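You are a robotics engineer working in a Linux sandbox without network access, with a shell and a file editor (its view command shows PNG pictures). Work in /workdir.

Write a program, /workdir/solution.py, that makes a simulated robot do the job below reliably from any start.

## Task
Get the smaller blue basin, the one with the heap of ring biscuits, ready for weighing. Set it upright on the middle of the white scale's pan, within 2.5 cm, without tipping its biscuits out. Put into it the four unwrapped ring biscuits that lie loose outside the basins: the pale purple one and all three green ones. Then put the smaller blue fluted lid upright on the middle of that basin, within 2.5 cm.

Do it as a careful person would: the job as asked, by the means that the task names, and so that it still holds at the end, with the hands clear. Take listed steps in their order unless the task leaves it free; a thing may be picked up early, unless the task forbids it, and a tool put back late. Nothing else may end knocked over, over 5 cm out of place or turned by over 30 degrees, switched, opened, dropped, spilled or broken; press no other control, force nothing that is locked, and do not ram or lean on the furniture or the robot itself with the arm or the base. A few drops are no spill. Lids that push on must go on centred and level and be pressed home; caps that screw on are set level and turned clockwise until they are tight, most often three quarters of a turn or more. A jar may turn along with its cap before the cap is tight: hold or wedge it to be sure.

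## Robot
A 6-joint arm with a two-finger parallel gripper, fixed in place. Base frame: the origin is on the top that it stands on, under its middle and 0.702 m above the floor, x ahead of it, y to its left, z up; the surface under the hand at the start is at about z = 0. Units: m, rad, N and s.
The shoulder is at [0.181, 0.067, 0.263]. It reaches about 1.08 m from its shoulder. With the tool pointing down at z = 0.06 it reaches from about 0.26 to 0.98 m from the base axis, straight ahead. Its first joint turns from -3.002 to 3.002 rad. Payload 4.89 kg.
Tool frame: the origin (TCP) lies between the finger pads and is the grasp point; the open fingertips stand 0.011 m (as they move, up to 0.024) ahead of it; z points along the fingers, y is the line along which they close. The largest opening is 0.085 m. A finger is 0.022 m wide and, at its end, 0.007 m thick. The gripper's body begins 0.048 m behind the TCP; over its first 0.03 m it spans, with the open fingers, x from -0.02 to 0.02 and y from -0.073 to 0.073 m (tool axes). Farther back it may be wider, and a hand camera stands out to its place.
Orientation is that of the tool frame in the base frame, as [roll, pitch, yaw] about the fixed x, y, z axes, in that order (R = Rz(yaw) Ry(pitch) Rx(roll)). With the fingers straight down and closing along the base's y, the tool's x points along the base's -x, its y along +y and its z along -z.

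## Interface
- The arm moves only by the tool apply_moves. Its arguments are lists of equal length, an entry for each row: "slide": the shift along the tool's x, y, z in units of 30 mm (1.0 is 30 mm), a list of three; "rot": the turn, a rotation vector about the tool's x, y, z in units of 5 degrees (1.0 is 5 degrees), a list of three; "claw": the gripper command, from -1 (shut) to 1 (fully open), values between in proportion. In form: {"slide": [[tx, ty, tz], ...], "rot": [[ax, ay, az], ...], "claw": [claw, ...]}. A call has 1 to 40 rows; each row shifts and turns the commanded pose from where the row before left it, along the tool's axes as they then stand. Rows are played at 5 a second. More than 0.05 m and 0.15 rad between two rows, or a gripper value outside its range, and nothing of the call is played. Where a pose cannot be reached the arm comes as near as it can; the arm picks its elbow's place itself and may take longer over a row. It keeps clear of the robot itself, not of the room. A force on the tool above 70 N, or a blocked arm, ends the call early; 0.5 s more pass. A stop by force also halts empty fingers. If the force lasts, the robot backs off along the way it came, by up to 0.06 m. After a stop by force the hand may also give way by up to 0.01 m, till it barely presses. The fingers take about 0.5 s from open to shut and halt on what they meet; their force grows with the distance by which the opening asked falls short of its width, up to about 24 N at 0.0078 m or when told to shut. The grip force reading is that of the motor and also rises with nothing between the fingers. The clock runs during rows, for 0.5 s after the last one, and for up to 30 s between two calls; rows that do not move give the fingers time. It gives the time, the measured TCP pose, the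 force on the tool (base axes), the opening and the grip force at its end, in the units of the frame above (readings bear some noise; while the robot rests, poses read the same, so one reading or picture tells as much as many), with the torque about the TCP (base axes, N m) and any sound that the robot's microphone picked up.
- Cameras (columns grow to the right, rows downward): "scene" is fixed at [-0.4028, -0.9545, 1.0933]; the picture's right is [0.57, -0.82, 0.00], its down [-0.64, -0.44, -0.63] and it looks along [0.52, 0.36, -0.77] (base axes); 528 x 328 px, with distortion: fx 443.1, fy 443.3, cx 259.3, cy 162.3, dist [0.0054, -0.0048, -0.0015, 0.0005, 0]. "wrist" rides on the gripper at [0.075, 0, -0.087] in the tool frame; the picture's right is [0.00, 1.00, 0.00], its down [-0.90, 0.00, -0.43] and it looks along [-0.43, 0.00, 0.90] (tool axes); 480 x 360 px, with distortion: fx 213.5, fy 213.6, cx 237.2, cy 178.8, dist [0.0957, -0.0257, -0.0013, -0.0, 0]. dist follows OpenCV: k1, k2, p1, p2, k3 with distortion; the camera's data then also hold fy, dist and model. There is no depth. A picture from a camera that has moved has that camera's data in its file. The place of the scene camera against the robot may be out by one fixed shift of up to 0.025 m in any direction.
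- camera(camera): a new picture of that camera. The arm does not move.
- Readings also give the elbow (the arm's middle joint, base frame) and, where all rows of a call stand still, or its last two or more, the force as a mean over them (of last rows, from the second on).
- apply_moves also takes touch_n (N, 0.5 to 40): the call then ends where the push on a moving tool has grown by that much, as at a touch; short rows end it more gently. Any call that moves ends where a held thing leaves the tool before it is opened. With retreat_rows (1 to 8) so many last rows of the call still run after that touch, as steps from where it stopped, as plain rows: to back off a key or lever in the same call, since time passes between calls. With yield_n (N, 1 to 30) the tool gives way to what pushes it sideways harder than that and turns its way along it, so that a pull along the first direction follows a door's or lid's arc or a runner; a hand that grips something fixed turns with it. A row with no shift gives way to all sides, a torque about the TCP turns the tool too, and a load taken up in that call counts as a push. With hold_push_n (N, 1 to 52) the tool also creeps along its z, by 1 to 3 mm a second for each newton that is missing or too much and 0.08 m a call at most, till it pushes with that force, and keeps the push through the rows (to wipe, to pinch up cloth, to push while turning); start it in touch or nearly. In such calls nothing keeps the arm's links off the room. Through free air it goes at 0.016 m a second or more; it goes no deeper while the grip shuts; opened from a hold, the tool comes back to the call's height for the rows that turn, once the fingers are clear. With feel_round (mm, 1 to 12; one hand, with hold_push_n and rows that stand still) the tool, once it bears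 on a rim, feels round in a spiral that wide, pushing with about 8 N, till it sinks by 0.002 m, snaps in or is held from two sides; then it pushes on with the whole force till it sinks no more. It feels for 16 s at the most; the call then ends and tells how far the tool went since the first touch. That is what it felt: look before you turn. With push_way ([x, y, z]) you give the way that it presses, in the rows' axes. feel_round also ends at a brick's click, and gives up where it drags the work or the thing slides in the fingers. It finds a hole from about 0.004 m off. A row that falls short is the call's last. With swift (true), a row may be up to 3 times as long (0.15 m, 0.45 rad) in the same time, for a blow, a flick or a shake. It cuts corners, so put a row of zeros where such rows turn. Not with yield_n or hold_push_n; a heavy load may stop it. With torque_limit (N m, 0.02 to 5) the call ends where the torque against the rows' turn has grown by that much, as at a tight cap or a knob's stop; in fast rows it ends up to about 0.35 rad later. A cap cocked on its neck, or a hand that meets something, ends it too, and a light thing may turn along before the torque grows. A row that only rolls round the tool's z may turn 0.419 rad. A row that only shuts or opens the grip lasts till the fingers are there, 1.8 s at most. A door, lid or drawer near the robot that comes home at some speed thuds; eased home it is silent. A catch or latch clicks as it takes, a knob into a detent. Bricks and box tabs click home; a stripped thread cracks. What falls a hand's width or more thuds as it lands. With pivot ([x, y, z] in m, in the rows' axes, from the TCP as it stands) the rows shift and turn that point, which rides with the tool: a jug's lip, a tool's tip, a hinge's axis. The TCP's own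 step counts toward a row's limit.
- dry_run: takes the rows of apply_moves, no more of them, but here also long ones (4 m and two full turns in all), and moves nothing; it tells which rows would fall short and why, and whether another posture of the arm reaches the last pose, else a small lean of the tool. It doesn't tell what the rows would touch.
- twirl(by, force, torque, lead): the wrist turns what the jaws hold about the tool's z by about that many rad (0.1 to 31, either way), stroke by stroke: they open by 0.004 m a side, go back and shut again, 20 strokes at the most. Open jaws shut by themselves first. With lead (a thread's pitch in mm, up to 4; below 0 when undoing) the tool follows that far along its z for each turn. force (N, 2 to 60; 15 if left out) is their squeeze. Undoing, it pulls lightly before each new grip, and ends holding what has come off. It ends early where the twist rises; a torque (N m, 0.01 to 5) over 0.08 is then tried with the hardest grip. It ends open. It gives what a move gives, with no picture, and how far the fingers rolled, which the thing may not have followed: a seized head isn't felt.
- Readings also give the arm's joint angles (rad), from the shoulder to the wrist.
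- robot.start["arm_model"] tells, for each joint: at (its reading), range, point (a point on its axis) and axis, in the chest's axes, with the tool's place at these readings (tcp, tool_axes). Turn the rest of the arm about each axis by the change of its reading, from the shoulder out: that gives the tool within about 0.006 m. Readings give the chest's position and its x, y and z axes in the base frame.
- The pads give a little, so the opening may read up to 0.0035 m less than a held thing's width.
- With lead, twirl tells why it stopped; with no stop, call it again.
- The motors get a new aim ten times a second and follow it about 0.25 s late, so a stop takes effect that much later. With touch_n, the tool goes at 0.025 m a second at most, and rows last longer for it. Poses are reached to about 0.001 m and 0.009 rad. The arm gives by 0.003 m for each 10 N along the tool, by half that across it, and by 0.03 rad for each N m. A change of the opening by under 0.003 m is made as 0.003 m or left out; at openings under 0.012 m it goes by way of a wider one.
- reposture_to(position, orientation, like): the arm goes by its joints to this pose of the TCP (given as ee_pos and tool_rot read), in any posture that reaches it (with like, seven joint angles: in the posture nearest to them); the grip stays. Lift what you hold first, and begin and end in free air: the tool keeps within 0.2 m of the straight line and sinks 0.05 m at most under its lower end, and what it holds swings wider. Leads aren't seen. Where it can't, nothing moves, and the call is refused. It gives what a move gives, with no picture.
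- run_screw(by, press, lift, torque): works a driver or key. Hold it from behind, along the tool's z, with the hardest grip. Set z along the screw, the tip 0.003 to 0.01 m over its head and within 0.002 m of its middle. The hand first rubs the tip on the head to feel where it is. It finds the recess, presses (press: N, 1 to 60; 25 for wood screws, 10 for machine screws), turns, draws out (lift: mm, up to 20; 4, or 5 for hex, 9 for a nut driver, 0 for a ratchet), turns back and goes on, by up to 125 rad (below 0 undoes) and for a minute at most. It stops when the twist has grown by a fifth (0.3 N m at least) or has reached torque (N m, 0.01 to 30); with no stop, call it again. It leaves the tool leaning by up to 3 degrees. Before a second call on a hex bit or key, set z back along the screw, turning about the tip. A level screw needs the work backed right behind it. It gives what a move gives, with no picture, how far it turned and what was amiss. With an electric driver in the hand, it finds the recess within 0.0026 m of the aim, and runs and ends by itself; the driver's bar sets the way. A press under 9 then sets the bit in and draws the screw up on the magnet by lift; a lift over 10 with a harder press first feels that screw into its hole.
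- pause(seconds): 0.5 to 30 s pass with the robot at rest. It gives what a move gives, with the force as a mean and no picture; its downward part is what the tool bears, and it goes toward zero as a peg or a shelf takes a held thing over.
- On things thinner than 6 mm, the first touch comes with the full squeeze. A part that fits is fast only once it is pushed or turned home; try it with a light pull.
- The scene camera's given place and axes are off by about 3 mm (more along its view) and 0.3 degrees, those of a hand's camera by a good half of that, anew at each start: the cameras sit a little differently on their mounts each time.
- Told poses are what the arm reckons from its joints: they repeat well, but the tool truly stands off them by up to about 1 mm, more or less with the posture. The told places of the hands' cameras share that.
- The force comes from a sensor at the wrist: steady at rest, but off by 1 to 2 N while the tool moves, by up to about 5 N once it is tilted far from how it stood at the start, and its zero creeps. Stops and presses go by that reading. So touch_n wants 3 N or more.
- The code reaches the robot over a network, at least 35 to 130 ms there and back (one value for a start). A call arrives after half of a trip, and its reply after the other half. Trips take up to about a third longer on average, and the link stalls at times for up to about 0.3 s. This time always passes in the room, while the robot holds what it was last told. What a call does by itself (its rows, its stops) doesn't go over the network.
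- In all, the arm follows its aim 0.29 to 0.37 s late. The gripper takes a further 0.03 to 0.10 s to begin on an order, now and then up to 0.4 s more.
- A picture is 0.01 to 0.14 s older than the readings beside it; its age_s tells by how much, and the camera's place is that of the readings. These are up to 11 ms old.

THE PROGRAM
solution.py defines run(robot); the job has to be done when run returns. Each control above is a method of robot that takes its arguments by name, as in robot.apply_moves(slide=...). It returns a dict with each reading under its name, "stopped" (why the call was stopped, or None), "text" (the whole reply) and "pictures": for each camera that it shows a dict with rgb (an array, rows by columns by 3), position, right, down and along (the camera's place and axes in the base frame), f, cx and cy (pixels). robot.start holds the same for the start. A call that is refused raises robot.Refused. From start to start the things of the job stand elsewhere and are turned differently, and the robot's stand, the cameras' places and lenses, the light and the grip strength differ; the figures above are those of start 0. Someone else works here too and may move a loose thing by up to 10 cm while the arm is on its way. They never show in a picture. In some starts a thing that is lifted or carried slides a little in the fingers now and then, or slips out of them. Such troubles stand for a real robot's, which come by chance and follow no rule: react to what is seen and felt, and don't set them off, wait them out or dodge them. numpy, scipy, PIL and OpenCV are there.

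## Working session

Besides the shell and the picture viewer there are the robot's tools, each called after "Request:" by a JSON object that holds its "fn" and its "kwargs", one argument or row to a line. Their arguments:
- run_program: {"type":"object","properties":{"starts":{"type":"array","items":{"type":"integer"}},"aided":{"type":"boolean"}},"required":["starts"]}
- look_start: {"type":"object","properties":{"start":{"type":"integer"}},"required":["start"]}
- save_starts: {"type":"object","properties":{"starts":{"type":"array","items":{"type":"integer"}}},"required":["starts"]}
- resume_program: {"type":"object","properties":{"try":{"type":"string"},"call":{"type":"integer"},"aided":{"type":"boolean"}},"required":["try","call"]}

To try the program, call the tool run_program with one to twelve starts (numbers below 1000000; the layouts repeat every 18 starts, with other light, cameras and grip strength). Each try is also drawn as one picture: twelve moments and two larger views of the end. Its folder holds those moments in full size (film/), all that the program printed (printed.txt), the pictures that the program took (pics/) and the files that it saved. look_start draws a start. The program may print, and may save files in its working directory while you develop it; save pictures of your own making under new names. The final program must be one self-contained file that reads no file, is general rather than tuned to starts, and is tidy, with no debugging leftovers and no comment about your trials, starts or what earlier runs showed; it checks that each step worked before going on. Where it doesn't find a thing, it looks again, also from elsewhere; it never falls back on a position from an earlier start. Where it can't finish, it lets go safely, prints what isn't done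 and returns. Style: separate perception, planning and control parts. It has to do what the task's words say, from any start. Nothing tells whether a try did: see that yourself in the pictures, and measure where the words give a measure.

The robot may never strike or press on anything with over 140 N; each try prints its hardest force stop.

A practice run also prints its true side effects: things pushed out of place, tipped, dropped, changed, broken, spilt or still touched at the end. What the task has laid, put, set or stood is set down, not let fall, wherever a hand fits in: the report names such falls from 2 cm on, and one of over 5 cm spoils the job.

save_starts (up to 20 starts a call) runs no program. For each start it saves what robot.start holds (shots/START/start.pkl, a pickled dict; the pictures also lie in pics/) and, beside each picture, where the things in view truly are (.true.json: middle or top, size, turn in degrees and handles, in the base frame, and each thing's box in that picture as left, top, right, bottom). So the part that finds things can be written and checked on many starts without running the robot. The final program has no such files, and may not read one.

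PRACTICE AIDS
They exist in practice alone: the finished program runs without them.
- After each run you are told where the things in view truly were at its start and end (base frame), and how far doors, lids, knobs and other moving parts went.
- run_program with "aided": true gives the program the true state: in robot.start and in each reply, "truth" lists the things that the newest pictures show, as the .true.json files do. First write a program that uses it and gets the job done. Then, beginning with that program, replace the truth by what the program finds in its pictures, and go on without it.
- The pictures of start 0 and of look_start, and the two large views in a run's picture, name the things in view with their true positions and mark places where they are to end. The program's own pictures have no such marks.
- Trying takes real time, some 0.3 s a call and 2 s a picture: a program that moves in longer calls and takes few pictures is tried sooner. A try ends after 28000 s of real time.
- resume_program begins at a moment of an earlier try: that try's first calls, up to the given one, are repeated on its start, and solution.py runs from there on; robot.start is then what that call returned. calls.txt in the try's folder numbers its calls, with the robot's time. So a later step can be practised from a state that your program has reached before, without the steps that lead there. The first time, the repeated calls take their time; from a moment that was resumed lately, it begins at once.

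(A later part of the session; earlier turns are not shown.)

View /workdir/view/a.png

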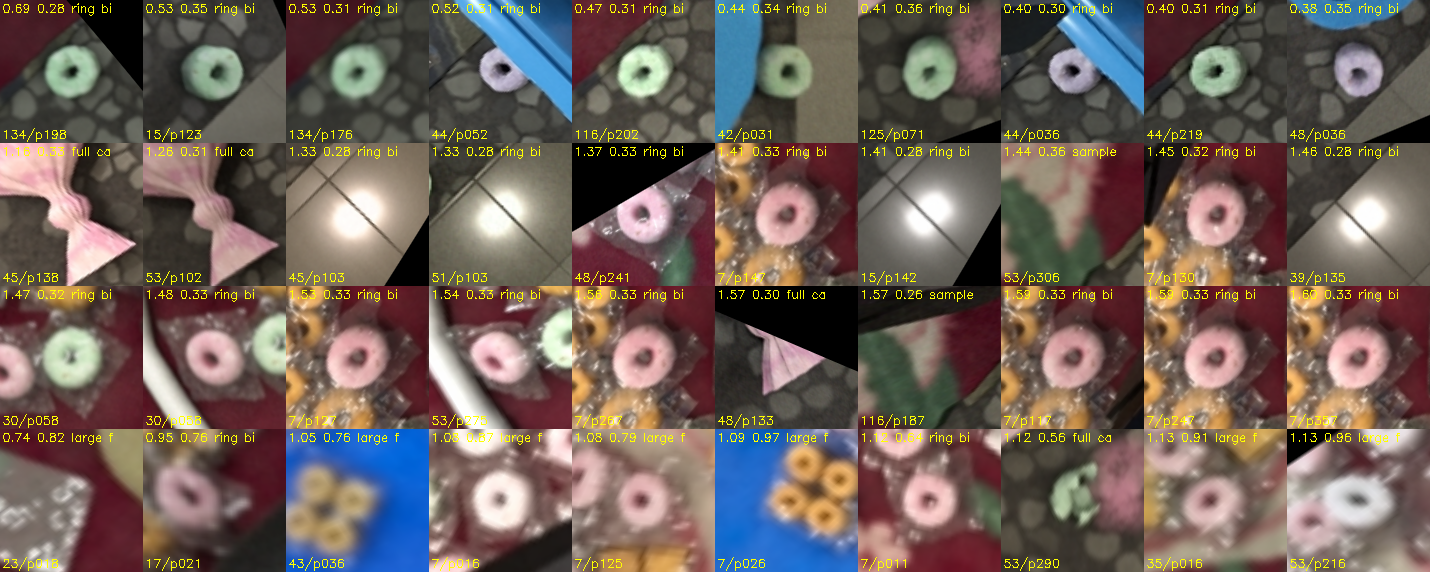

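Request:
{"fn": "run_program", "kwargs": {
  "starts": [134,152,154,156],
  "aided": true
}}

```text
start 134: the program ran to its end; ended at 327 s after 263 calls; force stops 0; side effects: packet pink was pushed out of place; scale was pushed out of place; packet pink was pushed out of place; neck holder was pushed out of place; picture: runs/052_start134/film.png
truly, at the start (base frame, m): small serving basin middle [0.414, -0.442, 0.034], turned 135.0 degrees; scale pan top [0.195, -0.836, 0.043], turned 16.0 degrees; ring biscuit middle [0.455, -0.566, 0.007], turned 52.0 degrees; ring biscuit middle [0.644, -0.77, 0.008], turned -60.0 degrees; ring biscuit middle [0.165, -0.603, 0.014], turned -131.0 degrees; ring biscuit middle [0.549, -0.515, 0.008], turned -132.0 degrees; small fluted lid middle [0.371, -0.766, 0.028], turned 132.0 degrees; ring biscuit middle [0.455, -0.439, 0.025], turned 81.0 degrees; ring biscuit middle [0.384, -0.439, 0.026], turned -145.0 degrees; ring biscuit middle [0.412, -0.465, 0.03], turned 149.0 degrees; ring biscuit middle [0.464, -0.424, 0.011], turned 129.0 degrees; ring biscuit middle [0.43, -0.45, 0.017], turned -118.0 degrees; ring biscuit middle [0.404, -0.433, 0.011], turned -74.0 degrees; ring biscuit middle [0.37, -0.448, 0.011], turned 32.0 degrees; ring biscuit middle [0.352, -0.462, 0.019], turned -38.0 degrees; ring biscuit middle [0.396, -0.488, 0.011], turned -28.0 degrees
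truly, at the end (base frame, m): small serving basin middle [0.424, -0.452, 0.034], turned 137.0 degrees; ring biscuit middle [0.455, -0.566, 0.007], turned 52.0 degrees; ring biscuit middle [0.644, -0.77, 0.008], turned -60.0 degrees; ring biscuit middle [0.165, -0.603, 0.014], turned -131.0 degrees; ring biscuit middle [0.549, -0.515, 0.008], turned -132.0 degrees; small fluted lid middle [0.371, -0.766, 0.028], turned 132.0 degrees; ring biscuit middle [0.385, -0.444, 0.026], turned -143.0 degrees; ring biscuit middle [0.359, -0.473, 0.017], turned -39.0 degrees; ring biscuit middle [0.413, -0.463, 0.017], turned 153.0 degrees; ring biscuit middle [0.376, -0.454, 0.011], turned 32.0 degrees; ring biscuit middle [0.389, -0.488, 0.011], turned -29.0 degrees; ring biscuit middle [0.403, -0.425, 0.011], turned -58.0 degrees; ring biscuit middle [0.436, -0.447, 0.011], turned -121.0 degrees; ring biscuit middle [0.442, -0.413, 0.018], turned 151.0 degrees; ring biscuit middle [0.439, -0.388, 0.011], turned 164.0 degrees; four-ring packet middle [0.442, -0.657, 0.012], turned 128.0 degrees
truly, parts that move: wallet flap turns from 0 (shut) to 175 (open) degrees: -0 at the start, -0 to -0 on the way, -0 at the end; scale tare key slides from 0 (shut) to 2 (open) mm: -0 at the start, -0 to -0 on the way, -0 at the end; scale power key slides from 0 (shut) to 2 (open) mm: -0 at the start, -0 to -0 on the way, -0 at the end
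Looking again, as the scale is not where it was.
Looking again, as there is no clear way for the arm.
Looking again, as there is no clear way for the arm.
Looking again, as there is no clear way for the arm.
Looking again, as there is no clear way for the arm.
Looking again, as there is no clear way for the arm.
Looking again, as there is no clear way for the arm.
Looking again, as there is no clear way for the arm.
Looking again, as there is no clear way for the arm.
Looking again, as there is no clear way for the arm.
Looking again, as there is no clear way for the arm.
Looking again, as there is no clear way for the arm.
Looking again, as there is no clear way for the arm.
Looking again, as there is no clear way for the arm.
Looking again, as there is no clear way for the arm.
Looking again, as there is no clear way for the arm.
Looking again, as there is no clear way for the arm.
Looking again, as there is no clear way for the arm.
Looking again, as there is no clear way for the arm.
Looking again, as there is no clear way for the arm.
Looking again, as there is no clear way for the arm.
Looking again, as there is no clear way for the arm.
Looking again, as there is no clear way for the arm.
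Looking again, as there is no clear way for the arm.
Stopped, as too many attempts failed. Not done: set the basin on the scale; put the loose biscuits into the basin; put the lid on the basin.
calls 263 time 326.6 cpu 67.7

start 152: the program ran to its end; ended at 346 s after 222 calls; force stops 0; side effects: none; picture: runs/052_start152/film.png
truly, at the start (base frame, m): small serving basin middle [0.414, -0.442, 0.034], turned 135.0 degrees; scale pan top [0.195, -0.836, 0.043], turned 16.0 degrees; ring biscuit middle [0.455, -0.566, 0.007], turned 52.0 degrees; ring biscuit middle [0.644, -0.77, 0.008], turned -60.0 degrees; ring biscuit middle [0.165, -0.603, 0.014], turned -131.0 degrees; ring biscuit middle [0.549, -0.515, 0.008], turned -132.0 degrees; small fluted lid middle [0.371, -0.766, 0.028], turned 132.0 degrees; crumpled film bag middle [0.131, -0.46, 0.008], its own corners [[0.121, -0.392, 0.008], [0.067, -0.436, 0.009], [0.137, -0.522, 0.007], [0.191, -0.478, 0.007]], 100% lying open; ring biscuit middle [0.352, -0.462, 0.019], turned -38.0 degrees; ring biscuit middle [0.384, -0.439, 0.026], turned -145.0 degrees; rubber scrap middle [0.2, -0.673, 0.008], turned 135.0 degrees; ring biscuit middle [0.37, -0.448, 0.011], turned 32.0 degrees; ring biscuit middle [0.412, -0.465, 0.03], turned 149.0 degrees; ring biscuit middle [0.396, -0.488, 0.011], turned -28.0 degrees; ring biscuit middle [0.404, -0.433, 0.011], turned -74.0 degrees; ring biscuit middle [0.43, -0.45, 0.017], turned -118.0 degrees
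truly, at the end (base frame, m): small serving basin middle [0.194, -0.834, 0.077], turned -164.0 degrees; small fluted lid middle [0.196, -0.832, 0.125], turned -164.0 degrees; digital scale middle [0.199, -0.851, 0.024], turned 16.0 degrees; scale tare key middle [0.27, -0.909, 0.033], slid to -0.0 (shut 0.0, open 0.002); rubber scrap middle [0.2, -0.673, 0.008], turned 135.0 degrees; wallet flap middle [0.044, -0.843, 0.026], turned to -0.0 degrees (shut 0.0, open 175.0); paper receipt middle [0.042, -0.812, 0.019], its own corners [[0.083, -0.794, 0.019], [0.052, -0.769, 0.019], [0.001, -0.83, 0.019], [0.031, -0.856, 0.019]], 100% lying open; leather wallet middle [0.04, -0.846, 0.013], turned 132.0 degrees; ring biscuit packet middle [0.069, -0.96, 0.015], turned 144.0 degrees; ring biscuit packet middle [0.081, -1.001, 0.026], turned -171.0 degrees; four-ring packet middle [0.443, -0.655, 0.012], turned 131.0 degrees; ring biscuit packet middle [0.019, -0.962, 0.023], turned -172.0 degrees; phone neck holder middle [0.211, -1.109, 0.015], turned 135.0 degrees; full carrier bag middle [0.553, -0.686, 0.029], turned 123.0 degrees; ring biscuit packet middle [0.003, -1.036, 0.045], turned -128.0 degrees; ring biscuit packet middle [0.007, -1.026, 0.029], turned 169.0 degrees
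truly, parts that move: wallet flap turns from 0 (shut) to 175 (open) degrees: -0 at the start, -0 to -0 on the way, -0 at the end; scale power key slides from 0 (shut) to 2 (open) mm: -0 at the start, -0 to -0 on the way, -0 at the end; scale tare key slides from 0 (shut) to 2 (open) mm: -0 at the start, -0 to -0 on the way, -0 at the end
The job is done.
calls 222 time 345.4 cpu 58.8

start 154: the program ran to its end; ended at 423 s after 253 calls; force stops 0; side effects: none; picture: runs/052_start154/film.png
truly, at the start (base frame, m): small serving basin middle [0.343, -0.442, 0.034], turned 135.0 degrees; scale pan top [0.124, -0.836, 0.043], turned 16.0 degrees; ring biscuit middle [0.41, -0.547, 0.007], turned 49.0 degrees; ring biscuit middle [0.61, -0.773, 0.008], turned 158.0 degrees; ring biscuit middle [0.026, -0.62, 0.014], turned 3.0 degrees; ring biscuit middle [0.536, -0.46, 0.008], turned -68.0 degrees; small fluted lid middle [0.3, -0.766, 0.028], turned 132.0 degrees; large fluted lid middle [-0.272, -0.635, 0.27], turned 126.0 degrees; spare self-seal bag middle [-0.346, -0.509, 0.25], its own corners [[-0.287, -0.475, 0.249], [-0.348, -0.442, 0.249], [-0.401, -0.539, 0.25], [-0.34, -0.572, 0.251]], 100% lying open; top self-seal bag middle [-0.347, -0.506, 0.252], its own corners [[-0.286, -0.475, 0.251], [-0.346, -0.438, 0.251], [-0.404, -0.532, 0.252], [-0.344, -0.569, 0.252]], 100% lying open; spare self-seal bag middle [-0.347, -0.512, 0.248], its own corners [[-0.289, -0.477, 0.248], [-0.351, -0.444, 0.248], [-0.402, -0.542, 0.248], [-0.34, -0.575, 0.248]], 100% lying open; spare self-seal bag middle [-0.349, -0.508, 0.249], its own corners [[-0.288, -0.479, 0.249], [-0.346, -0.44, 0.248], [-0.407, -0.532, 0.249], [-0.349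, -0.571, 0.249]], 100% lying open; crumpled film bag middle [0.06, -0.46, 0.008], its own corners [[0.051, -0.392, 0.008], [-0.004, -0.436, 0.009], [0.066, -0.522, 0.007], [0.12, -0.478, 0.007]], 100% lying open; cloth-covered box middle [-0.4, -0.549, 0.126], turned 135.0 degrees; rubber scrap middle [0.129, -0.673, 0.008], turned 135.0 degrees; paper receipt middle [-0.029, -0.812, 0.019], its own corners [[0.012, -0.794, 0.019], [-0.018, -0.769, 0.019], [-0.07, -0.83, 0.019], [-0.039, -0.856, 0.019]], 100% lying open
truly, at the end (base frame, m): small serving basin middle [0.126, -0.843, 0.077], turned 15.0 degrees; small fluted lid middle [0.128, -0.841, 0.125], turned -165.0 degrees; digital scale middle [0.129, -0.851, 0.024], turned 16.0 degrees; rubber scrap middle [0.129, -0.673, 0.008], turned 135.0 degrees; wallet flap middle [-0.027, -0.843, 0.026], turned to -0.0 degrees (shut 0.0, open 175.0); paper receipt middle [-0.029, -0.812, 0.019], its own corners [[0.012, -0.794, 0.019], [-0.018, -0.769, 0.019], [-0.07, -0.83, 0.019], [-0.039, -0.856, 0.019]], 100% lying open; leather wallet middle [-0.03, -0.846, 0.013], turned 132.0 degrees; ring biscuit packet middle [-0.002, -0.96, 0.015], turned 144.0 degrees; ring biscuit packet middle [0.01, -1.001, 0.026], turned -171.0 degrees; four-ring packet middle [0.373, -0.655, 0.012], turned 132.0 degrees; phone neck holder middle [0.14, -1.109, 0.015], turned 135.0 degrees; ring biscuit packet middle [-0.051, -0.962, 0.023], turned -172.0 degrees; full carrier bag middle [0.482, -0.686, 0.029], turned 123.0 degrees; ring biscuit packet middle [-0.068, -1.036, 0.045], turned -128.0 degrees; four-ring packet middle [-0.111, -0.976, 0.03], turned 156.0 degrees; four-ring packet middle [-0.129, -0.944, 0.014], turned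 133.0 degrees
truly, parts that move: scale tare key slides from 0 (shut) to 2 (open) mm: -0 at the start, -0 to -0 on the way, -0 at the end; scale power key slides from 0 (shut) to 2 (open) mm: -0 at the start, -0 to -0 on the way, -0 at the end; wallet flap turns from 0 (shut) to 175 (open) degrees: -0 at the start, -0 to -0 on the way, -0 at the end
Looking again, as what is held has slid in the fingers.
The job is done.
calls 253 time 422.3 cpu 59.2

start 156: the program ran to its end; ended at 367 s after 220 calls; force stops 0; side effects: none; picture: runs/052_start156/film.png
truly, at the start (base frame, m): small serving basin middle [0.379, -0.406, 0.034], turned 135.0 degrees; scale pan top [0.16, -0.8, 0.043], turned 16.0 degrees; ring biscuit middle [0.573, -0.364, 0.007], turned 44.0 degrees; ring biscuit middle [0.667, -0.753, 0.008], turned 114.0 degrees; ring biscuit middle [0.21, -0.497, 0.014], turned -89.0 degrees; ring biscuit middle [0.521, -0.462, 0.008], turned -122.0 degrees; small fluted lid middle [0.335, -0.73, 0.028], turned 132.0 degrees; ring biscuit middle [0.376, -0.429, 0.03], turned 149.0 degrees; ring biscuit middle [0.317, -0.427, 0.019], turned -38.0 degrees; ring biscuit middle [0.361, -0.452, 0.011], turned -28.0 degrees; ring biscuit middle [0.349, -0.404, 0.026], turned -145.0 degrees; ring biscuit middle [0.394, -0.415, 0.017], turned -118.0 degrees; ring biscuit middle [0.335, -0.412, 0.011], turned 32.0 degrees; ring biscuit middle [0.42, -0.403, 0.025], turned 81.0 degrees; ring biscuit middle [0.369, -0.397, 0.011], turned -74.0 degrees; four-ring packet middle [0.406, -0.622, 0.012], turned 128.0 degrees
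truly, at the end (base frame, m): small serving basin middle [0.158, -0.806, 0.077], turned -164.0 degrees; small fluted lid middle [0.16, -0.808, 0.125], turned -164.0 degrees; scale tare key middle [0.235, -0.874, 0.033], slid to -0.0 (shut 0.0, open 0.002); digital scale middle [0.164, -0.815, 0.024], turned 16.0 degrees; wallet flap middle [0.009, -0.807, 0.026], turned to -0.0 degrees (shut 0.0, open 175.0); rubber scrap middle [0.165, -0.637, 0.008], turned 135.0 degrees; paper receipt middle [0.007, -0.777, 0.019], its own corners [[0.048, -0.759, 0.019], [0.017, -0.733, 0.019], [-0.035, -0.795, 0.019], [-0.004, -0.82, 0.019]], 100% lying open; ring biscuit packet middle [0.034, -0.925, 0.015], turned 144.0 degrees; ring biscuit packet middle [0.045, -0.965, 0.026], turned -171.0 degrees; leather wallet middle [0.005, -0.81, 0.013], turned 132.0 degrees; phone neck holder middle [0.175, -1.073, 0.015], turned 135.0 degrees; ring biscuit packet middle [-0.016, -0.927, 0.023], turned -172.0 degrees; ring biscuit packet middle [-0.038, -0.892, 0.023], turned 173.0 degrees; ring biscuit packet middle [-0.033, -1.001, 0.045], turned -128.0 degrees; four-ring packet middle [0.408, -0.62, 0.012], turned 132.0 degrees; ring biscuit packet middle [-0.029, -0.99, 0.029], turned 169.0 degrees
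truly, parts that move: scale tare key slides from 0 (shut) to 2 (open) mm: -0 at the start, -0 to -0 on the way, -0 at the end; scale power key slides from 0 (shut) to 2 (open) mm: -0 at the start, -0 to -0 on the way, -0 at the end; wallet flap turns from 0 (shut) to 175 (open) degrees: -0 at the start, -0 to -0 on the way, -0 at the end
The job is done.
calls 220 time 366.5 cpu 56.8
```

View /workdir/runs/052_start134/film.png

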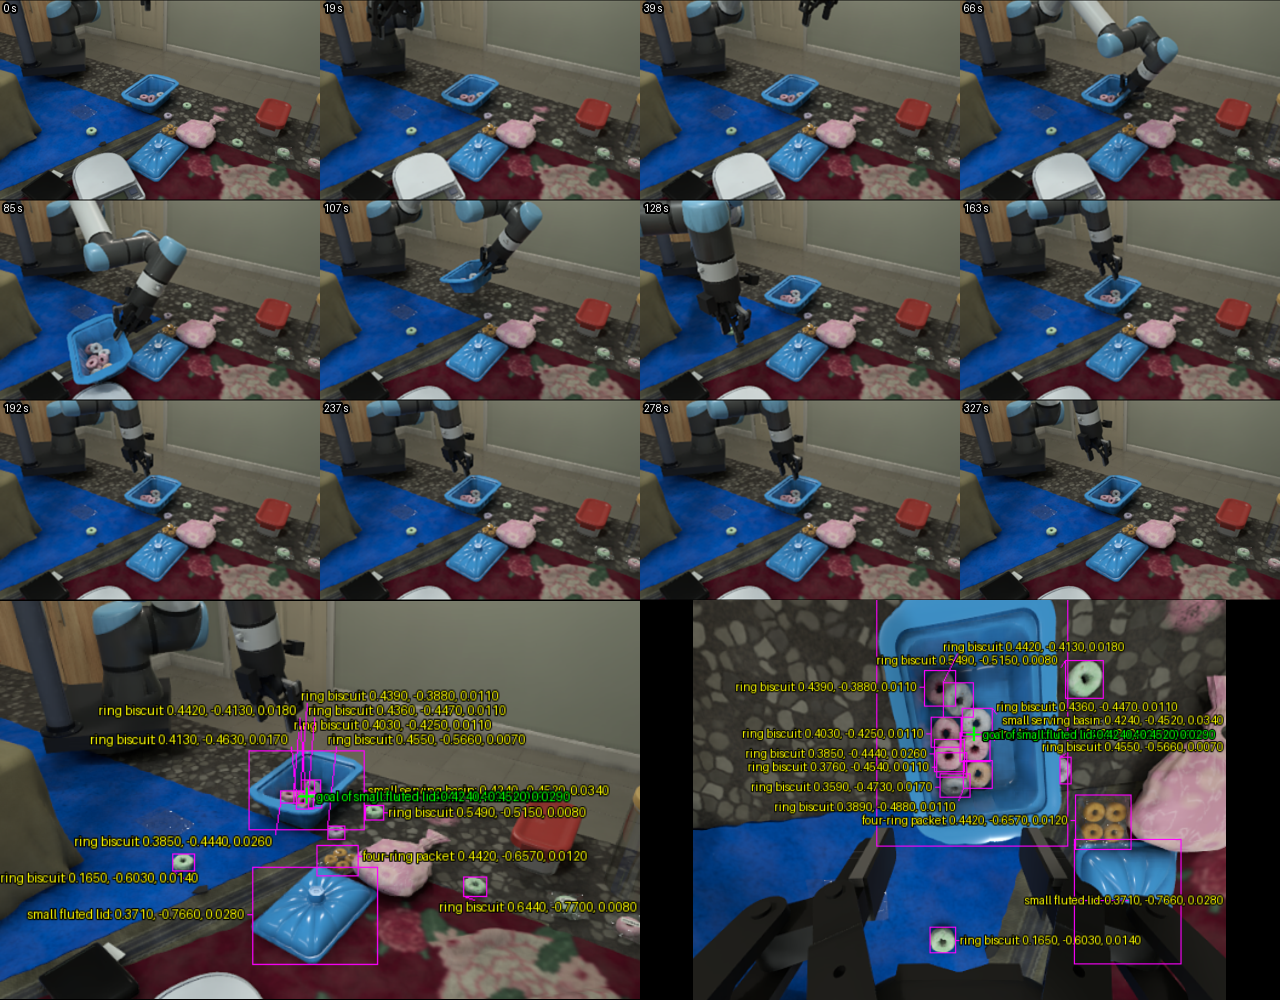

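```bash
cd /workdir && cut -c1-230 runs/052_start134/log.txt | sed -n '1,150p' | grep -v "^   confirm"
```

```text
1 picture scene ['survey', '_look_at_scene', 'picture']
   search scale (4.0s): [ 0.1926 -0.8412  0.043 ] yaw 15.0 tilt 0.0 match 0.95 err [-2.4 -5.2 -0. ] dyaw -1.0
   search basin (1.6s): [ 4.074e-01 -4.504e-01 -1.000e-04] yaw 134.6 tilt 0.0 match 0.95 err [-6.6 -8.4 -0.1] dyaw -0.4
   search lid (1.4s): [ 0.3659 -0.762  -0.0015] yaw 131.7 tilt 0.0 match 0.89 err [-5.1  4.  -7.5] dyaw -0.3
   rings (0.9s): g [ 0.161 -0.601  0.003] 0.14, p [ 0.448 -0.57   0.003] 0.79, g [ 0.542 -0.518  0.003] 0.94, g [ 0.635 -0.772  0.003] 1.22, g [ 0.758 -0.844  0.003] 1.68
3 t=9.5 <lambda>>survey>follow rows=4 p=[0.4221, -0.3152, 0.3999] rpy=[-180.0, 0.0, 180.0] F=[-0.8, -0.1, -0.7] T=[0.01, -0.12, 0.0] gap=0.0852 sq=0.0  
5 t=13.1 _take_pair>reach>follow rows=14 p=[0.155, -0.7482, 0.4669] rpy=[-180.0, 8.0, 129.0] F=[-1.4, -0.1, -0.2] T=[0.01, -0.21, 0.01] gap=0.0852 sq=0.0  
6 picture wrist ['_check', '_take_pair', 'picture']
7 t=14.8 _take_pair>go>follow rows=5 p=[0.1086, -0.7844, 0.4665] rpy=[180.0, 8.0, 129.0] F=[-0.3, -0.3, -0.3] T=[0.03, -0.06, 0.02] gap=0.0852 sq=0.1  
8 picture wrist ['_check', '_take_pair', 'picture']
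   search scale (0.5s): [ 0.1933 -0.8371  0.043 ] yaw 16.3 tilt 0.0 match 0.98 err [-1.7 -1.1  0. ] dyaw 0.3
   search lid (0.4s): [ 0.3688 -0.7665  0.0026] yaw 131.5 tilt 0.0 match 0.88 err [-2.2 -0.5 -3.4] dyaw -0.5
   rings (1.0s): p [-0.129 -1.28   0.007] 1.67, g [-0.125 -1.409  0.014] 1.76, p [-0.107 -1.1    0.039] 2.29, p [-0.048 -1.091  0.03 ] 1.86, p [-0.014 -1.107  0.014] 1.55, p [-0.004 -0.927  0.02 ] 1.70, p [ 1.000e-03 -1.039e+00  3
10 t=19.0 _take_pair>reach>follow rows=6 p=[0.1745, -0.6657, 0.3985] rpy=[-180.0, -12.0, 129.0] F=[-1.1, 0.6, -0.2] T=[-0.07, -0.11, 0.0] gap=0.0852 sq=0.1  
11 picture wrist ['_overview', '_take_pair', 'picture']
12 t=20.8 _take_pair>go>follow rows=5 p=[0.2194, -0.6265, 0.3989] rpy=[180.0, -12.0, 130.0] F=[-1.1, 1.3, 0.4] T=[-0.16, -0.17, 0.01] gap=0.0852 sq=0.1  
13 picture wrist ['_overview', '_take_pair', 'picture']
   search basin (0.5s): [ 0.4098 -0.4423  0.0041] yaw 135.2 tilt 0.0 match 0.95 err [-4.2 -0.3  4.1] dyaw 0.2
   search lid (0.4s): [ 0.3693 -0.7664  0.0054] yaw 132.0 tilt 0.0 match 0.89 err [-1.7 -0.4 -0.6] dyaw -0.0
   rings (0.9s): p [-0.039 -1.071  0.049] 1.74, p [-0.013 -1.104  0.018] 1.59, p [ 0.004 -1.032  0.047] 1.64, p [-0.003 -0.927  0.02 ] 1.88, g [ 0.163 -0.603  0.01 ] -0.68, g [ 0.545 -0.515  0.007] 0.57
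15 t=25.3 _take_pair>reach>follow rows=8 p=[0.0107, -0.6276, 0.5496] rpy=[-180.0, -12.0, 110.0] F=[-0.1, 1.0, -0.5] T=[-0.09, 0.0, 0.0] gap=0.0852 sq=0.0  
16 picture wrist ['_overview', '_take_pair', 'picture']
17 t=27.1 _take_pair>go>follow rows=5 p=[-0.0465, -0.6492, 0.5492] rpy=[180.0, -12.0, 111.0] F=[0.2, 0.8, -0.5] T=[-0.08, 0.04, 0.03] gap=0.0852 sq=0.0  
18 picture wrist ['_overview', '_take_pair', 'picture']
   search basin (0.6s): [ 0.4077 -0.4409  0.0063] yaw 135.3 tilt 0.0 match 0.94 err [-6.3  1.1  6.3] dyaw 0.3
   rings (1.3s): p [-0.584 -0.91   0.005] 2.22, p [-0.506 -1.111  0.003] 1.44, g [-0.494 -1.077  0.019] 2.55, p [-0.488 -0.995  0.007] 2.44, p [-0.446 -1.111  0.006] 2.33, p [-0.386 -1.125  0.012] 1.61, p [-0.003 -0.929  0.014] 1.
20 t=32.6 _take_pair>reach>follow rows=11 p=[0.3054, -0.688, 0.423] rpy=[-180.0, 8.0, 112.0] F=[-1.7, -0.4, -0.7] T=[0.02, -0.24, 0.05] gap=0.0852 sq=0.0  
21 picture wrist ['_overview', '_take_pair', 'picture']
22 t=34.3 _take_pair>go>follow rows=5 p=[0.3602, -0.6656, 0.4239] rpy=[-180.0, 8.0, 112.0] F=[-1.3, -0.3, -1.2] T=[0.02, -0.2, 0.03] gap=0.0852 sq=0.1  
23 picture wrist ['_overview', '_take_pair', 'picture']
   search lid (0.5s): [ 0.3691 -0.7668  0.0073] yaw 131.9 tilt 0.0 match 0.87 err [-1.9 -0.8  1.3] dyaw -0.1
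   rings (1.4s): p [-0.136 -1.287  0.003] 1.91, p [-0.041 -1.081  0.04 ] 1.79, p [-0.024 -1.128  0.047] 1.79, p [ 0.005 -1.032  0.046] 1.85, p [-0.001 -0.925  0.024] 2.24, p [ 0.035 -1.126  0.015] 2.16, g [ 0.071 -0.958  0.017] 1.
25 t=39.0 _take_pair>reach>follow rows=7 p=[0.457, -0.626, 0.3985] rpy=[-180.0, -12.0, 125.0] F=[-0.8, 0.8, 0.6] T=[-0.12, -0.11, 0.0] gap=0.0852 sq=0.1  
26 picture wrist ['_overview', '_take_pair', 'picture']
27 t=40.7 _take_pair>go>follow rows=5 p=[0.5078, -0.5923, 0.3994] rpy=[-180.0, -12.0, 125.0] F=[-1.0, 0.3, -0.3] T=[-0.05, -0.12, 0.02] gap=0.0852 sq=0.0  
28 picture wrist ['_overview', '_take_pair', 'picture']
   search lid (0.5s): [ 0.3689 -0.7683  0.0063] yaw 131.3 tilt 0.0 match 0.83 err [-2.1 -2.3  0.3] dyaw -0.7
   rings (1.3s): g [ 0.166 -0.604  0.015] -0.93, p [ 0.454 -0.566  0.007] -0.16, g [ 0.547 -0.516  0.006] 0.19, g [ 0.642 -0.769  0.007] 0.84
30 t=45.4 _take_pair>reach>follow rows=7 p=[0.544, -0.5979, 0.4392] rpy=[180.0, 17.0, 127.0] F=[-1.7, -0.6, -0.7] T=[0.03, -0.27, 0.08] gap=0.0852 sq=0.1  
31 picture wrist ['_overview', '_take_pair', 'picture']
32 t=47.2 _take_pair>go>follow rows=5 p=[0.4974, -0.6332, 0.4391] rpy=[-180.0, 18.0, 127.0] F=[-1.5, -1.0, -0.9] T=[0.09, -0.24, 0.07] gap=0.0852 sq=0.0  
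33 picture wrist ['_overview', '_take_pair', 'picture']
   search lid (0.5s): [ 0.3681 -0.7688  0.0056] yaw 131.9 tilt 0.0 match 0.86 err [-2.9 -2.8 -0.4] dyaw -0.1
   rings (1.3s): g [ 0.643 -0.772  0.002] 0.96
35 t=52.3 _take_pair>reach>follow rows=10 p=[0.4251, -0.4958, 0.1754] rpy=[-180.0, -12.0, 128.0] F=[-0.2, 0.9, 0.3] T=[-0.1, -0.01, 0.02] gap=0.0852 sq=0.0  
36 picture wrist ['_check', '_take_pair', 'picture']
37 t=53.9 _take_pair>go>follow rows=4 p=[0.458, -0.4712, 0.1757] rpy=[180.0, -12.0, 128.0] F=[-0.7, 0.8, -0.4] T=[-0.08, -0.09, 0.01] gap=0.0852 sq=0.0  
38 picture wrist ['_check', '_take_pair', 'picture']
   search basin (0.7s): [ 0.4136 -0.442   0.0036] yaw 135.2 tilt 0.0 match 0.91 err [-0.4 -0.   3.6] dyaw 0.2
39 t=56.5 _work_a_round>set_basin_on_scale>open rows=2 p=[0.4578, -0.4713, 0.1757] rpy=[180.0, -12.0, 128.0] F=[-0.7, 0.5, -0.7] T=[-0.04, -0.08, 0.0] gap=0.0423 sq=0.1  
41 t=60.7 set_basin_on_scale>reach>follow rows=17 p=[0.4827, -0.5106, 0.1066] rpy=[-145.0, 0.0, 45.0] F=[0.6, 0.9, -0.5] T=[-0.04, 0.13, 0.11] gap=0.0423 sq=0.0  
42 picture wrist ['_take', 'glance', 'picture']
43 t=62.8 _take>go>follow rows=4 p=[0.4725, -0.498, 0.0811] rpy=[-145.0, -0.0, 45.0] F=[1.2, 1.1, -0.7] T=[-0.06, 0.21, 0.18] gap=0.0423 sq=0.1  
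44 t=65.0 set_basin_on_scale>_take>feel_toward rows=8 p=[0.4616, -0.4867, 0.056] rpy=[-145.0, -0.0, 45.0] F=[1.0, 1.1, 0.0] T=[-0.08, 0.15, 0.15] gap=0.0423 sq=0.1  
45 t=66.3 set_basin_on_scale>_take>grip_firmly rows=2 p=[0.4618, -0.4868, 0.0565] rpy=[-145.0, 0.0, 45.0] F=[1.5, 0.4, 0.9] T=[-0.01, 0.24, 0.14] gap=0.0148 sq=30.5  
46 t=67.9 set_basin_on_scale>carry>follow rows=5 p=[0.4616, -0.4866, 0.0839] rpy=[-145.0, 0.0, 45.0] F=[0.2, 1.0, -2.3] T=[-0.07, 0.06, 0.1] gap=0.0148 sq=30.9  
48 t=70.8 reach>carry>follow rows=5 p=[0.4433, -0.4989, 0.0952] rpy=[-145.0, -0.0, 48.0] F=[0.8, 2.6, 2.2] T=[0.12, 0.54, -0.04] gap=0.0133 sq=31.1  
49 t=73.0 reach>carry>follow rows=8 p=[0.3948, -0.5369, 0.1124] rpy=[-149.0, -0.0, 58.0] F=[-0.3, 1.5, -1.0] T=[-0.19, -0.08, 0.12] gap=0.0121 sq=30.6  
50 t=74.9 reach>carry>follow rows=6 p=[0.365, -0.5656, 0.1142] rpy=[-149.0, -0.0, 63.0] F=[0.6, 1.0, -1.7] T=[-0.09, 0.09, 0.11] gap=0.0121 sq=30.4  
51 t=76.8 reach>carry>follow rows=6 p=[0.341, -0.5958, 0.1131] rpy=[-150.0, -0.0, 70.0] F=[0.8, 0.5, -1.7] T=[-0.03, 0.09, 0.07] gap=0.0121 sq=30.8  
52 t=78.8 reach>carry>follow rows=7 p=[0.3068, -0.6452, 0.1139] rpy=[-150.0, 0.0, 79.0] F=[0.0, 0.2, -1.6] T=[0.01, 0.0, 0.03] gap=0.0121 sq=30.4  
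53 t=80.7 reach>carry>follow rows=6 p=[0.2905, -0.6808, 0.1342] rpy=[-149.0, 0.0, 85.0] F=[-0.4, -0.7, -1.6] T=[0.15, 0.02, -0.07] gap=0.0121 sq=31.1  
54 t=82.6 reach>carry>follow rows=6 p=[0.2758, -0.7173, 0.1346] rpy=[-148.0, 0.0, 91.0] F=[0.0, 2.6, 0.1] T=[0.21, 0.04, -0.19] gap=0.0121 sq=30.8  
55 t=84.8 reach>carry>follow rows=8 p=[0.2605, -0.7773, 0.1262] rpy=[-146.0, 1.0, 100.0] F=[0.4, 4.8, 5.1] T=[0.01, 0.47, -0.37] gap=0.0124 sq=30.8  
56 t=86.5 reach>carry>follow rows=5 p=[0.2554, -0.798, 0.1401] rpy=[-147.0, 0.0, 104.0] F=[-0.8, 1.2, -1.7] T=[0.23, -0.06, -0.11] gap=0.0121 sq=30.4  
57 t=88.8 reach>carry>follow rows=8 p=[0.2554, -0.8203, 0.1302] rpy=[-143.0, 1.0, 106.0] F=[1.3, 1.7, 6.8] T=[-0.5, 0.59, 0.05] gap=0.0128 sq=30.4  
58 picture wrist ['set_basin_on_scale', 'glance', 'picture']
60 t=91.7 reach>carry>follow rows=6 p=[0.2601, -0.778, 0.1235] rpy=[-147.0, 1.0, 100.0] F=[-0.4, -0.4, -1.8] T=[0.1, -0.06, -0.01] gap=0.0121 sq=31.4  
61 t=93.6 reach>carry>follow rows=6 p=[0.2709, -0.7376, 0.1276] rpy=[-147.0, 2.0, 95.0] F=[-0.5, 0.2, -1.7] T=[0.03, -0.07, 0.02] gap=0.0121 sq=30.7  
62 t=95.7 reach>carry>follow rows=7 p=[0.2914, -0.681, 0.1279] rpy=[-148.0, 1.0, 85.0] F=[0.4, 0.0, -2.1] T=[0.06, 0.07, 0.01] gap=0.0121 sq=30.8  
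63 t=97.5 reach>carry>follow rows=6 p=[0.309, -0.6459, 0.127] rpy=[-149.0, 1.0, 79.0] F=[-0.6, 0.6, -2.2] T=[-0.02, -0.04, 0.05] gap=0.0121 sq=31.3  
64 t=99.6 reach>carry>follow rows=7 p=[0.3412, -0.5963, 0.1282] rpy=[-149.0, 0.0, 70.0] F=[0.0, 0.5, -1.6] T=[-0.04, -0.02, 0.04] gap=0.0121 sq=30.6  
65 t=101.6 reach>carry>follow rows=7 p=[0.3796, -0.5516, 0.1275] rpy=[-148.0, -0.0, 60.0] F=[0.0, 0.7, -2.4] T=[-0.03, 0.04, 0.07] gap=0.0121 sq=30.4  
66 t=103.5 reach>carry>follow rows=6 p=[0.4109, -0.5239, 0.1269] rpy=[-147.0, -0.0, 54.0] F=[-0.5, 0.7, -1.6] T=[-0.05, -0.07, 0.04] gap=0.0121 sq=30.4  
67 t=105.8 reach>carry>follow rows=8 p=[0.4617, -0.4869, 0.1277] rpy=[-145.0, -0.0, 46.0] F=[0.3, 1.2, -2.0] T=[-0.11, 0.04, 0.12] gap=0.0121 sq=31.0  
PRINT Looking again, as the scale is not where it was.
68 t=107.4 _carry_to_bare_table>go>follow rows=5 p=[0.4616, -0.4868, 0.1678] rpy=[-145.0, -0.0, 46.0] F=[-0.6, 1.0, -2.0] T=[-0.1, -0.06, 0.05] gap=0.0121 sq=30.9  
70 t=109.1 reach>carry>follow rows=4 p=[0.4617, -0.4869, 0.1676] rpy=[-145.0, -0.0, 46.0] F=[-0.4, 0.8, -2.2] T=[-0.05, -0.02, 0.04] gap=0.0121 sq=31.3  
71 t=111.2 reach>carry>follow rows=7 p=[0.4618, -0.4871, 0.1084] rpy=[-145.0, -0.0, 46.0] F=[0.2, 1.3, -2.1] T=[-0.11, 0.07, 0.12] gap=0.0121 sq=30.7  
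72 t=112.8 let_go>_lower>feel_toward rows=28 p=[0.4618, -0.4867, 0.0954] rpy=[-145.0, -0.0, 46.0] F=[0.5, 0.3, -1.7] T=[-0.02, 0.06, 0.07] gap=0.0121 sq=31.2 stopped in row 5: the force on the tool changed by as much as was asked;
73 t=114.1 _draw_back>_release>open rows=2 p=[0.4619, -0.4867, 0.0954] rpy=[-145.0, -0.0, 46.0] F=[0.8, -0.2, -0.4] T=[0.05, 0.11, 0.06] gap=0.042 sq=0.5  
74 t=115.5 _draw_back>go>follow rows=4 p=[0.482, -0.5071, 0.1366] rpy=[-145.0, -0.0, 46.0] F=[0.1, 0.4, -0.6] T=[0.03, 0.09, 0.06] gap=0.042 sq=0.0  
76 t=119.3 _take_pair>reach>follow rows=14 p=[0.1616, -0.8354, 0.2236] rpy=[180.0, -2.0, 39.0] F=[-1.5, -0.1, -1.1] T=[0.02, -0.23, -0.01] gap=0.042 sq=0.0  
77 picture wrist ['_check', '_take_pair', 'picture']
78 t=120.9 _take_pair>go>follow rows=4 p=[0.1881, -0.8676, 0.2229] rpy=[-180.0, -3.0, 39.0] F=[-1.6, -0.4, -0.6] T=[0.06, -0.23, 0.0] gap=0.042 sq=0.0  
79 picture wrist ['_check', '_take_pair', 'picture']
   search scale (6.2s): [ 0.1905 -0.9682  0.043 ] yaw 19.1 tilt 0.0 match 0.99 err [ 0.5 -1.2  0. ] dyaw 0.1
81 t=130.9 _take_pair>reach>follow rows=12 p=[0.388, -0.4936, 0.21] rpy=[180.0, -12.0, 39.0] F=[-1.9, 0.0, -1.2] T=[0.04, -0.32, -0.03] gap=0.042 sq=0.0  
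82 picture wrist ['_check', '_take_pair', 'picture']
83 t=132.5 _take_pair>go>follow rows=4 p=[0.3614, -0.461, 0.2099] rpy=[-180.0, -12.0, 39.0] F=[-1.2, -0.1, -0.8] T=[0.01, -0.2, -0.02] gap=0.042 sq=0.0  
84 picture wrist ['_check', '_take_pair', 'picture']
   search basin (3.4s): [ 0.4244 -0.4528  0.0031] yaw 136.7 tilt 0.0 match 0.94 err [ 0.4 -0.8  3.1] dyaw -0.3
85 t=137.5 _work_a_round>set_basin_on_scale>open rows=2 p=[0.3615, -0.461, 0.2099] rpy=[-180.0, -12.0, 39.0] F=[-1.0, -0.4, -0.6] T=[0.05, -0.17, -0.01] gap=0.042 sq=0.0  
PRINT Looking again, as there is no clear way for the arm.
86 t=138.9 _draw_back>_release>open rows=2 p=[0.3615, -0.461, 0.2099] rpy=[-180.0, -12.0, 39.0] F=[-0.7, -0.1, -0.3] T=[0.01, -0.12, -0.01] gap=0.0541 sq=0.0  
88 t=140.6 _take_pair>reach>follow rows=4 p=[0.369, -0.4711, 0.1724] rpy=[180.0, -12.0, 39.0] F=[-1.6, 0.5, -0.3] T=[-0.08, -0.25, -0.03] gap=0.0541 sq=0.0  
89 picture wrist ['_check', '_take_pair', 'picture']
90 t=142.1 _take_pair>go>follow rows=4 p=[0.3949, -0.5025, 0.1717] rpy=[-180.0, -12.0, 39.0] F=[-1.0, -0.1, -0.3] T=[-0.01, -0.15, -0.01] gap=0.0541 sq=0.0  
91 picture wrist ['_check', '_take_pair', 'picture']
   search basin (0.7s): [ 0.4242 -0.4528  0.0022] yaw 136.8 tilt 0.0 match 0.92 err [ 0.2 -0.8  2.2] dyaw -0.2
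92 t=144.7 _work_a_round>set_basin_on_scale>open rows=2 p=[0.3955, -0.5026, 0.1716] rpy=[-180.0, -12.0, 39.0] F=[-1.5, 0.2, -0.7] T=[-0.04, -0.24, -0.03] gap=0.042 sq=0.0  
PRINT Looking again, as there is no clear way for the arm.
93 t=146.0 _draw_back>_release>open rows=2 p=[0.3955, -0.5026, 0.1715] rpy=[-180.0, -12.0, 39.0] F=[-1.4, 0.2, -0.7] T=[-0.04, -0.21, -0.02] gap=0.0541 sq=0.1  
94 t=147.5 _draw_back>go>follow rows=4 p=[0.3873, -0.5096, 0.2208] rpy=[-180.0, -12.0, 39.0] F=[-1.1, 0.4, -1.0] T=[-0.03, -0.17, -0.02] gap=0.0541 sq=0.0  
96 t=149.2 _take_pair>reach>follow rows=4 p=[0.3944, -0.503, 0.1707] rpy=[-180.0, -12.0, 39.0] F=[-1.1, -0.4, -1.0] T=[0.05, -0.2, -0.01] gap=0.0541 sq=0.1  
97 picture wrist ['_check', '_take_pair', 'picture']
98 t=150.7 _take_pair>go>follow rows=4 p=[0.3685, -0.4704, 0.1709] rpy=[180.0, -13.0, 39.0] F=[-0.7, 0.6, -0.8] T=[-0.08, -0.13, -0.02] gap=0.0541 sq=0.1  
99 picture wrist ['_check', '_take_pair', 'picture']
   search basin (0.5s): [ 0.4241 -0.4529  0.0024] yaw 136.8 tilt 0.0 match 0.92 err [ 0.1 -0.9  2.4] dyaw -0.2
100 t=152.9 _work_a_round>set_basin_on_scale>open rows=2 p=[0.3686, -0.4705, 0.1709] rpy=[180.0, -13.0, 39.0] F=[-0.6, 0.4, -0.8] T=[-0.07, -0.13, -0.02] gap=0.042 sq=0.0  
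PRINT Looking again, as there is no clear way for the arm.
101 t=154.3 _draw_back>_release>open rows=2 p=[0.3686, -0.4705, 0.1709] rpy=[180.0, -13.0, 39.0] F=[-0.6, 0.7, -0.9] T=[-0.1, -0.13, -0.03] gap=0.0541 sq=0.1  
102 t=155.8 _draw_back>go>follow rows=4 p=[0.3603, -0.4773, 0.2199] rpy=[180.0, -13.0, 39.0] F=[-0.7, 0.7, -1.0] T=[-0.09, -0.12, -0.04] gap=0.0541 sq=0.1  
104 t=157.4 _take_pair>reach>follow rows=4 p=[0.3684, -0.4705, 0.1711] rpy=[180.0, -12.0, 39.0] F=[-1.2, 0.2, -0.9] T=[-0.01, -0.19, -0.02] gap=0.0541 sq=0.1  
105 picture wrist ['_check', '_take_pair', 'picture']
106 t=159.0 _take_pair>go>follow rows=4 p=[0.3944, -0.5036, 0.1704] rpy=[-180.0, -12.0, 39.0] F=[-0.9, 0.7, -0.5] T=[-0.09, -0.15, -0.03] gap=0.0541 sq=0.1  
107 picture wrist ['_check', '_take_pair', 'picture']
   search basin (0.9s): [ 0.4239 -0.453   0.0022] yaw 136.8 tilt 0.0 match 0.92 err [-0.1 -1.   2.2] dyaw -0.2
108 t=161.8 _work_a_round>set_basin_on_scale>open rows=2 p=[0.3942, -0.5036, 0.1704] rpy=[180.0, -13.0, 39.0] F=[-0.9, 0.2, -0.8] T=[-0.02, -0.14, -0.01] gap=0.042 sq=0.1  
PRINT Looking again, as there is no clear way for the arm.
109 t=163.2 _draw_back>_release>open rows=2 p=[0.3942, -0.5036, 0.1704] rpy=[180.0, -13.0, 39.0] F=[-0.8, 0.6, -0.6] T=[-0.08, -0.12, -0.02] gap=0.0541 sq=0.0  
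110 t=164.6 _draw_back>go>follow rows=4 p=[0.3854, -0.5109, 0.2201] rpy=[180.0, -13.0, 39.0] F=[-1.1, 0.4, -1.1] T=[-0.06, -0.19, -0.05] gap=0.0541 sq=0.0  
112 t=166.3 _take_pair>reach>follow rows=4 p=[0.3952, -0.503, 0.1705] rpy=[-180.0, -12.0, 38.0] F=[-0.7, -0.2, -0.7] T=[0.02, -0.14, 0.0] gap=0.0541 sq=0.1  
113 picture wrist ['_check', '_take_pair', 'picture']
114 t=167.9 _take_pair>go>follow rows=4 p=[0.3679, -0.4713, 0.1716] rpy=[-180.0, -12.0, 39.0] F=[-1.0, -0.7, -1.1] T=[0.11, -0.19, 0.0] gap=0.0541 sq=0.0  
115 picture wrist ['_check', '_take_pair', 'picture']
   search basin (0.8s): [ 0.4241 -0.4531  0.0022] yaw 136.8 tilt 0.0 match 0.93 err [ 0.1 -1.1  2.2] dyaw -0.2
116 t=170.6 _work_a_round>set_basin_on_scale>open rows=2 p=[0.368, -0.4713, 0.1715] rpy=[-180.0, -12.0, 39.0] F=[-1.2, -0.8, -0.9] T=[0.12, -0.21, 0.0] gap=0.042 sq=0.1  
PRINT Looking again, as there is no clear way for the arm.
117 t=171.9 _draw_back>_release>open rows=2 p=[0.368, -0.4713, 0.1715] rpy=[-180.0, -12.0, 39.0] F=[-1.1, -0.6, -1.0] T=[0.11, -0.2, -0.01] gap=0.0541 sq=0.0  
118 t=173.3 _draw_back>go>follow rows=4 p=[0.3595, -0.4775, 0.2205] rpy=[-180.0, -12.0, 39.0] F=[-1.4, 0.3, -1.4] T=[-0.04, -0.25, -0.05] gap=0.0541 sq=0.0  
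120 t=175.1 _take_pair>reach>follow rows=4 p=[0.3684, -0.4713, 0.1704] rpy=[180.0, -13.0, 39.0] F=[-1.1, 0.7, -0.3] T=[-0.09, -0.18, -0.01] gap=0.0541 sq=0.0  
121 picture wrist ['_check', '_take_pair', 'picture']
```

```bash
cd /workdir && cat src/d_control.py
```

```text
# ======================================================================================
# Control
# ======================================================================================

class Arm:
    """Turns paths of poses into rows of apply_moves, always from the measured pose."""
    SLIDE_UNIT = 0.03
    TURN_UNIT = np.radians(5)
    TURN_STEP = 0.135
    MOST_ROWS = 40
    ROWS_A_LEG = 4
    GENTLE_SHORTFALL = 0.0027
    LEAST_SQUEEZE = 2.0     # N
    STILL = ([0.0, 0.0, 0.0], [0.0, 0.0, 0.0])

    def __init__(self, robot, kinematics):
        self.robot = robot
        self.kinematics = kinematics
        self.reading = robot.start
        self.opening = WIDEST_OPENING       # as last asked
        self.held_width = None              # the gap when something was gripped

    @property
    def frame(self):
        axes = Rotation.from_euler("xyz", self.reading["tool_rot"]).as_matrix()
        return Frame(np.array(self.reading["ee_pos"], float), axes)

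    @property
    def gap(self):
        return self.reading["finger_gap"]

    @property
    def squeeze(self):
        return self.reading["finger_force"]

    def picture(self, camera="wrist"):
        return Picture(self.robot.camera(camera=camera)["pictures"][camera],
                       self.gap if camera == "wrist" else None)

    def line(self, *frames):
        """The path from where the tool is through the frames."""
        return np.array([self.kinematics.encode(frame) for frame in (self.frame, *frames)])

    def can_follow(self, path):
        """Ask the robot, which also knows its own body, whether the path is in reach."""
        coarseness = max(1.0, self._efforts(path, 0.02, 0.1).sum() / (self.MOST_ROWS - 1))
        rows = self._rows(path, 0.02 * coarseness, 0.1 * coarseness)
        try:
            return "every row is in reach" in self.robot.dry_run(**self._arguments(rows))["text"]
        except self.robot.Refused:
            return False

    def follow(self, path, step=0.045):
        """Go along a path through free air, and make sure that the tool has arrived."""
        stop = self._play(self._rows(path, step, self.TURN_STEP, ease=True) + [self.STILL])
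        if stop:
            raise Bump(f"the arm was {stop}")
        if norm(self.frame.origin - path[-1, :3]) > 0.012:
            raise Setback("the arm fell short of its aim")

    def carry(self, path, step):
        """Follow a path leg by leg, and make sure after each that the load sits as it did."""
        along = np.concatenate([[0], np.cumsum(self._efforts(path, step, self.TURN_STEP))])
        legs = np.minimum(along / along[-1], 0.999) * np.ceil(along[-1] / self.ROWS_A_LEG) // 1
        for leg in np.unique(legs[1:]):
            self.follow(np.vstack([self.line(), path[1:][legs[1:] == leg]]), step)
            before, self.held_width = self.held_width, self.gap
            if abs(self.gap - before) > 0.002:
                raise Setback("what is held has slid in the fingers")

    def go(self, *frames, step=0.03):
        self.follow(self.line(*frames), step)

    def feel_toward(self, frame, step=0.0025):
        """Go slowly toward a frame, up to the first touch; return the distance that was left."""
        self._play(self._rows(self.line(frame), step, 0.05), touch_n=3.0)
        return norm(self.frame.origin - frame.origin)

    def feel_for_seat(self):
        """Bear lightly on a load that touches down and feel round, so that an edge caught on a rim drops in."""
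        self._play([self.STILL] * 3, hold_push_n=5.0, feel_round=3)

    def open(self, opening):
        self.held_width = None
        self._set_fingers(opening)

    def grip_firmly(self, width):
        """Shut the fingers on a rigid part, which must turn out to be about this wide."""
        self._grip(0.0, width, leeway=0.006)

    def grip_gently(self, width):
        """Shut the fingers on something brittle: enough to bear on it steadily, and no more."""
        self._grip(width - self.GENTLE_SHORTFALL, width, leeway=0.0016)

    def _grip(self, opening, width, leeway):
        self._set_fingers(opening)
        if self.squeeze < self.LEAST_SQUEEZE or abs(self.gap - width) > leeway:
            raise Setback(f"the grip was {self.squeeze:.1f} N at {self.gap:.3f} m, on a thing {width:.3f} m wide")
        self.held_width = self.gap

    def _set_fingers(self, opening):
        self.opening = opening
        self._play([self.STILL] * 2)

    @staticmethod
    def _efforts(path, step, turn_step):
        """How many rows it takes from each pose of a path to the next."""
        moves = np.diff(path, axis=0)
        return np.maximum(norm(moves[:, :3]) / step, (np.abs(moves[:, 3]) + norm(moves[:, 4:])) / turn_step) + 1e-9

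    def _rows(self, path, step, turn_step, ease=False):
        """Cut a path into rows of even length, with a gentler first and last one if wanted."""
        along = np.concatenate([[0], np.cumsum(self._efforts(path, step, turn_step))])
        shares = np.ones(max(1, int(np.ceil(along[-1] - 0.8 * ease))))
        if ease:
            shares = np.concatenate([[0.5], shares, [0.3]])
        marks = np.concatenate([[0], np.cumsum(shares)]) * along[-1] / shares.sum()
        poses = np.column_stack([np.interp(marks, along, column) for column in path.T])
        axes = self.kinematics.axes(poses)
        slides = np.einsum("nij,ni->nj", axes[:-1], np.diff(poses[:, :3], axis=0))
        turns = Rotation.from_matrix(axes[:-1].transpose(0, 2, 1) @ axes[1:]).as_rotvec()
        return list(zip((slides / self.SLIDE_UNIT).tolist(), (turns / self.TURN_UNIT).tolist()))

    def _arguments(self, rows):
        claw = float(np.clip(2 * self.opening / WIDEST_OPENING - 1, -1, 1))
        return {"slide": [slide for slide, _ in rows], "rot": [rot for _, rot in rows],
                "claw": [claw] * len(rows)}

    def _play(self, rows, **options):
        """Play rows till they end or the robot stops them; return why it did, or None."""
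        for first in range(0, len(rows), self.MOST_ROWS):
            try:
                self.reading = self.robot.apply_moves(**self._arguments(rows[first:first + self.MOST_ROWS]), **options)
            except self.robot.Refused as refusal:
                raise Setback(f"a move was refused ({refusal})") from refusal
            stop = self.reading["stopped"]
            if self.held_width and (self.gap < self.held_width / 2 or self.squeeze < self.LEAST_SQUEEZE / 2
                                    or "left the tool" in (stop or "")):
                self.held_width = None
                raise Setback("what was held slipped out of the fingers")
            if stop:
                return stop
        return None
```

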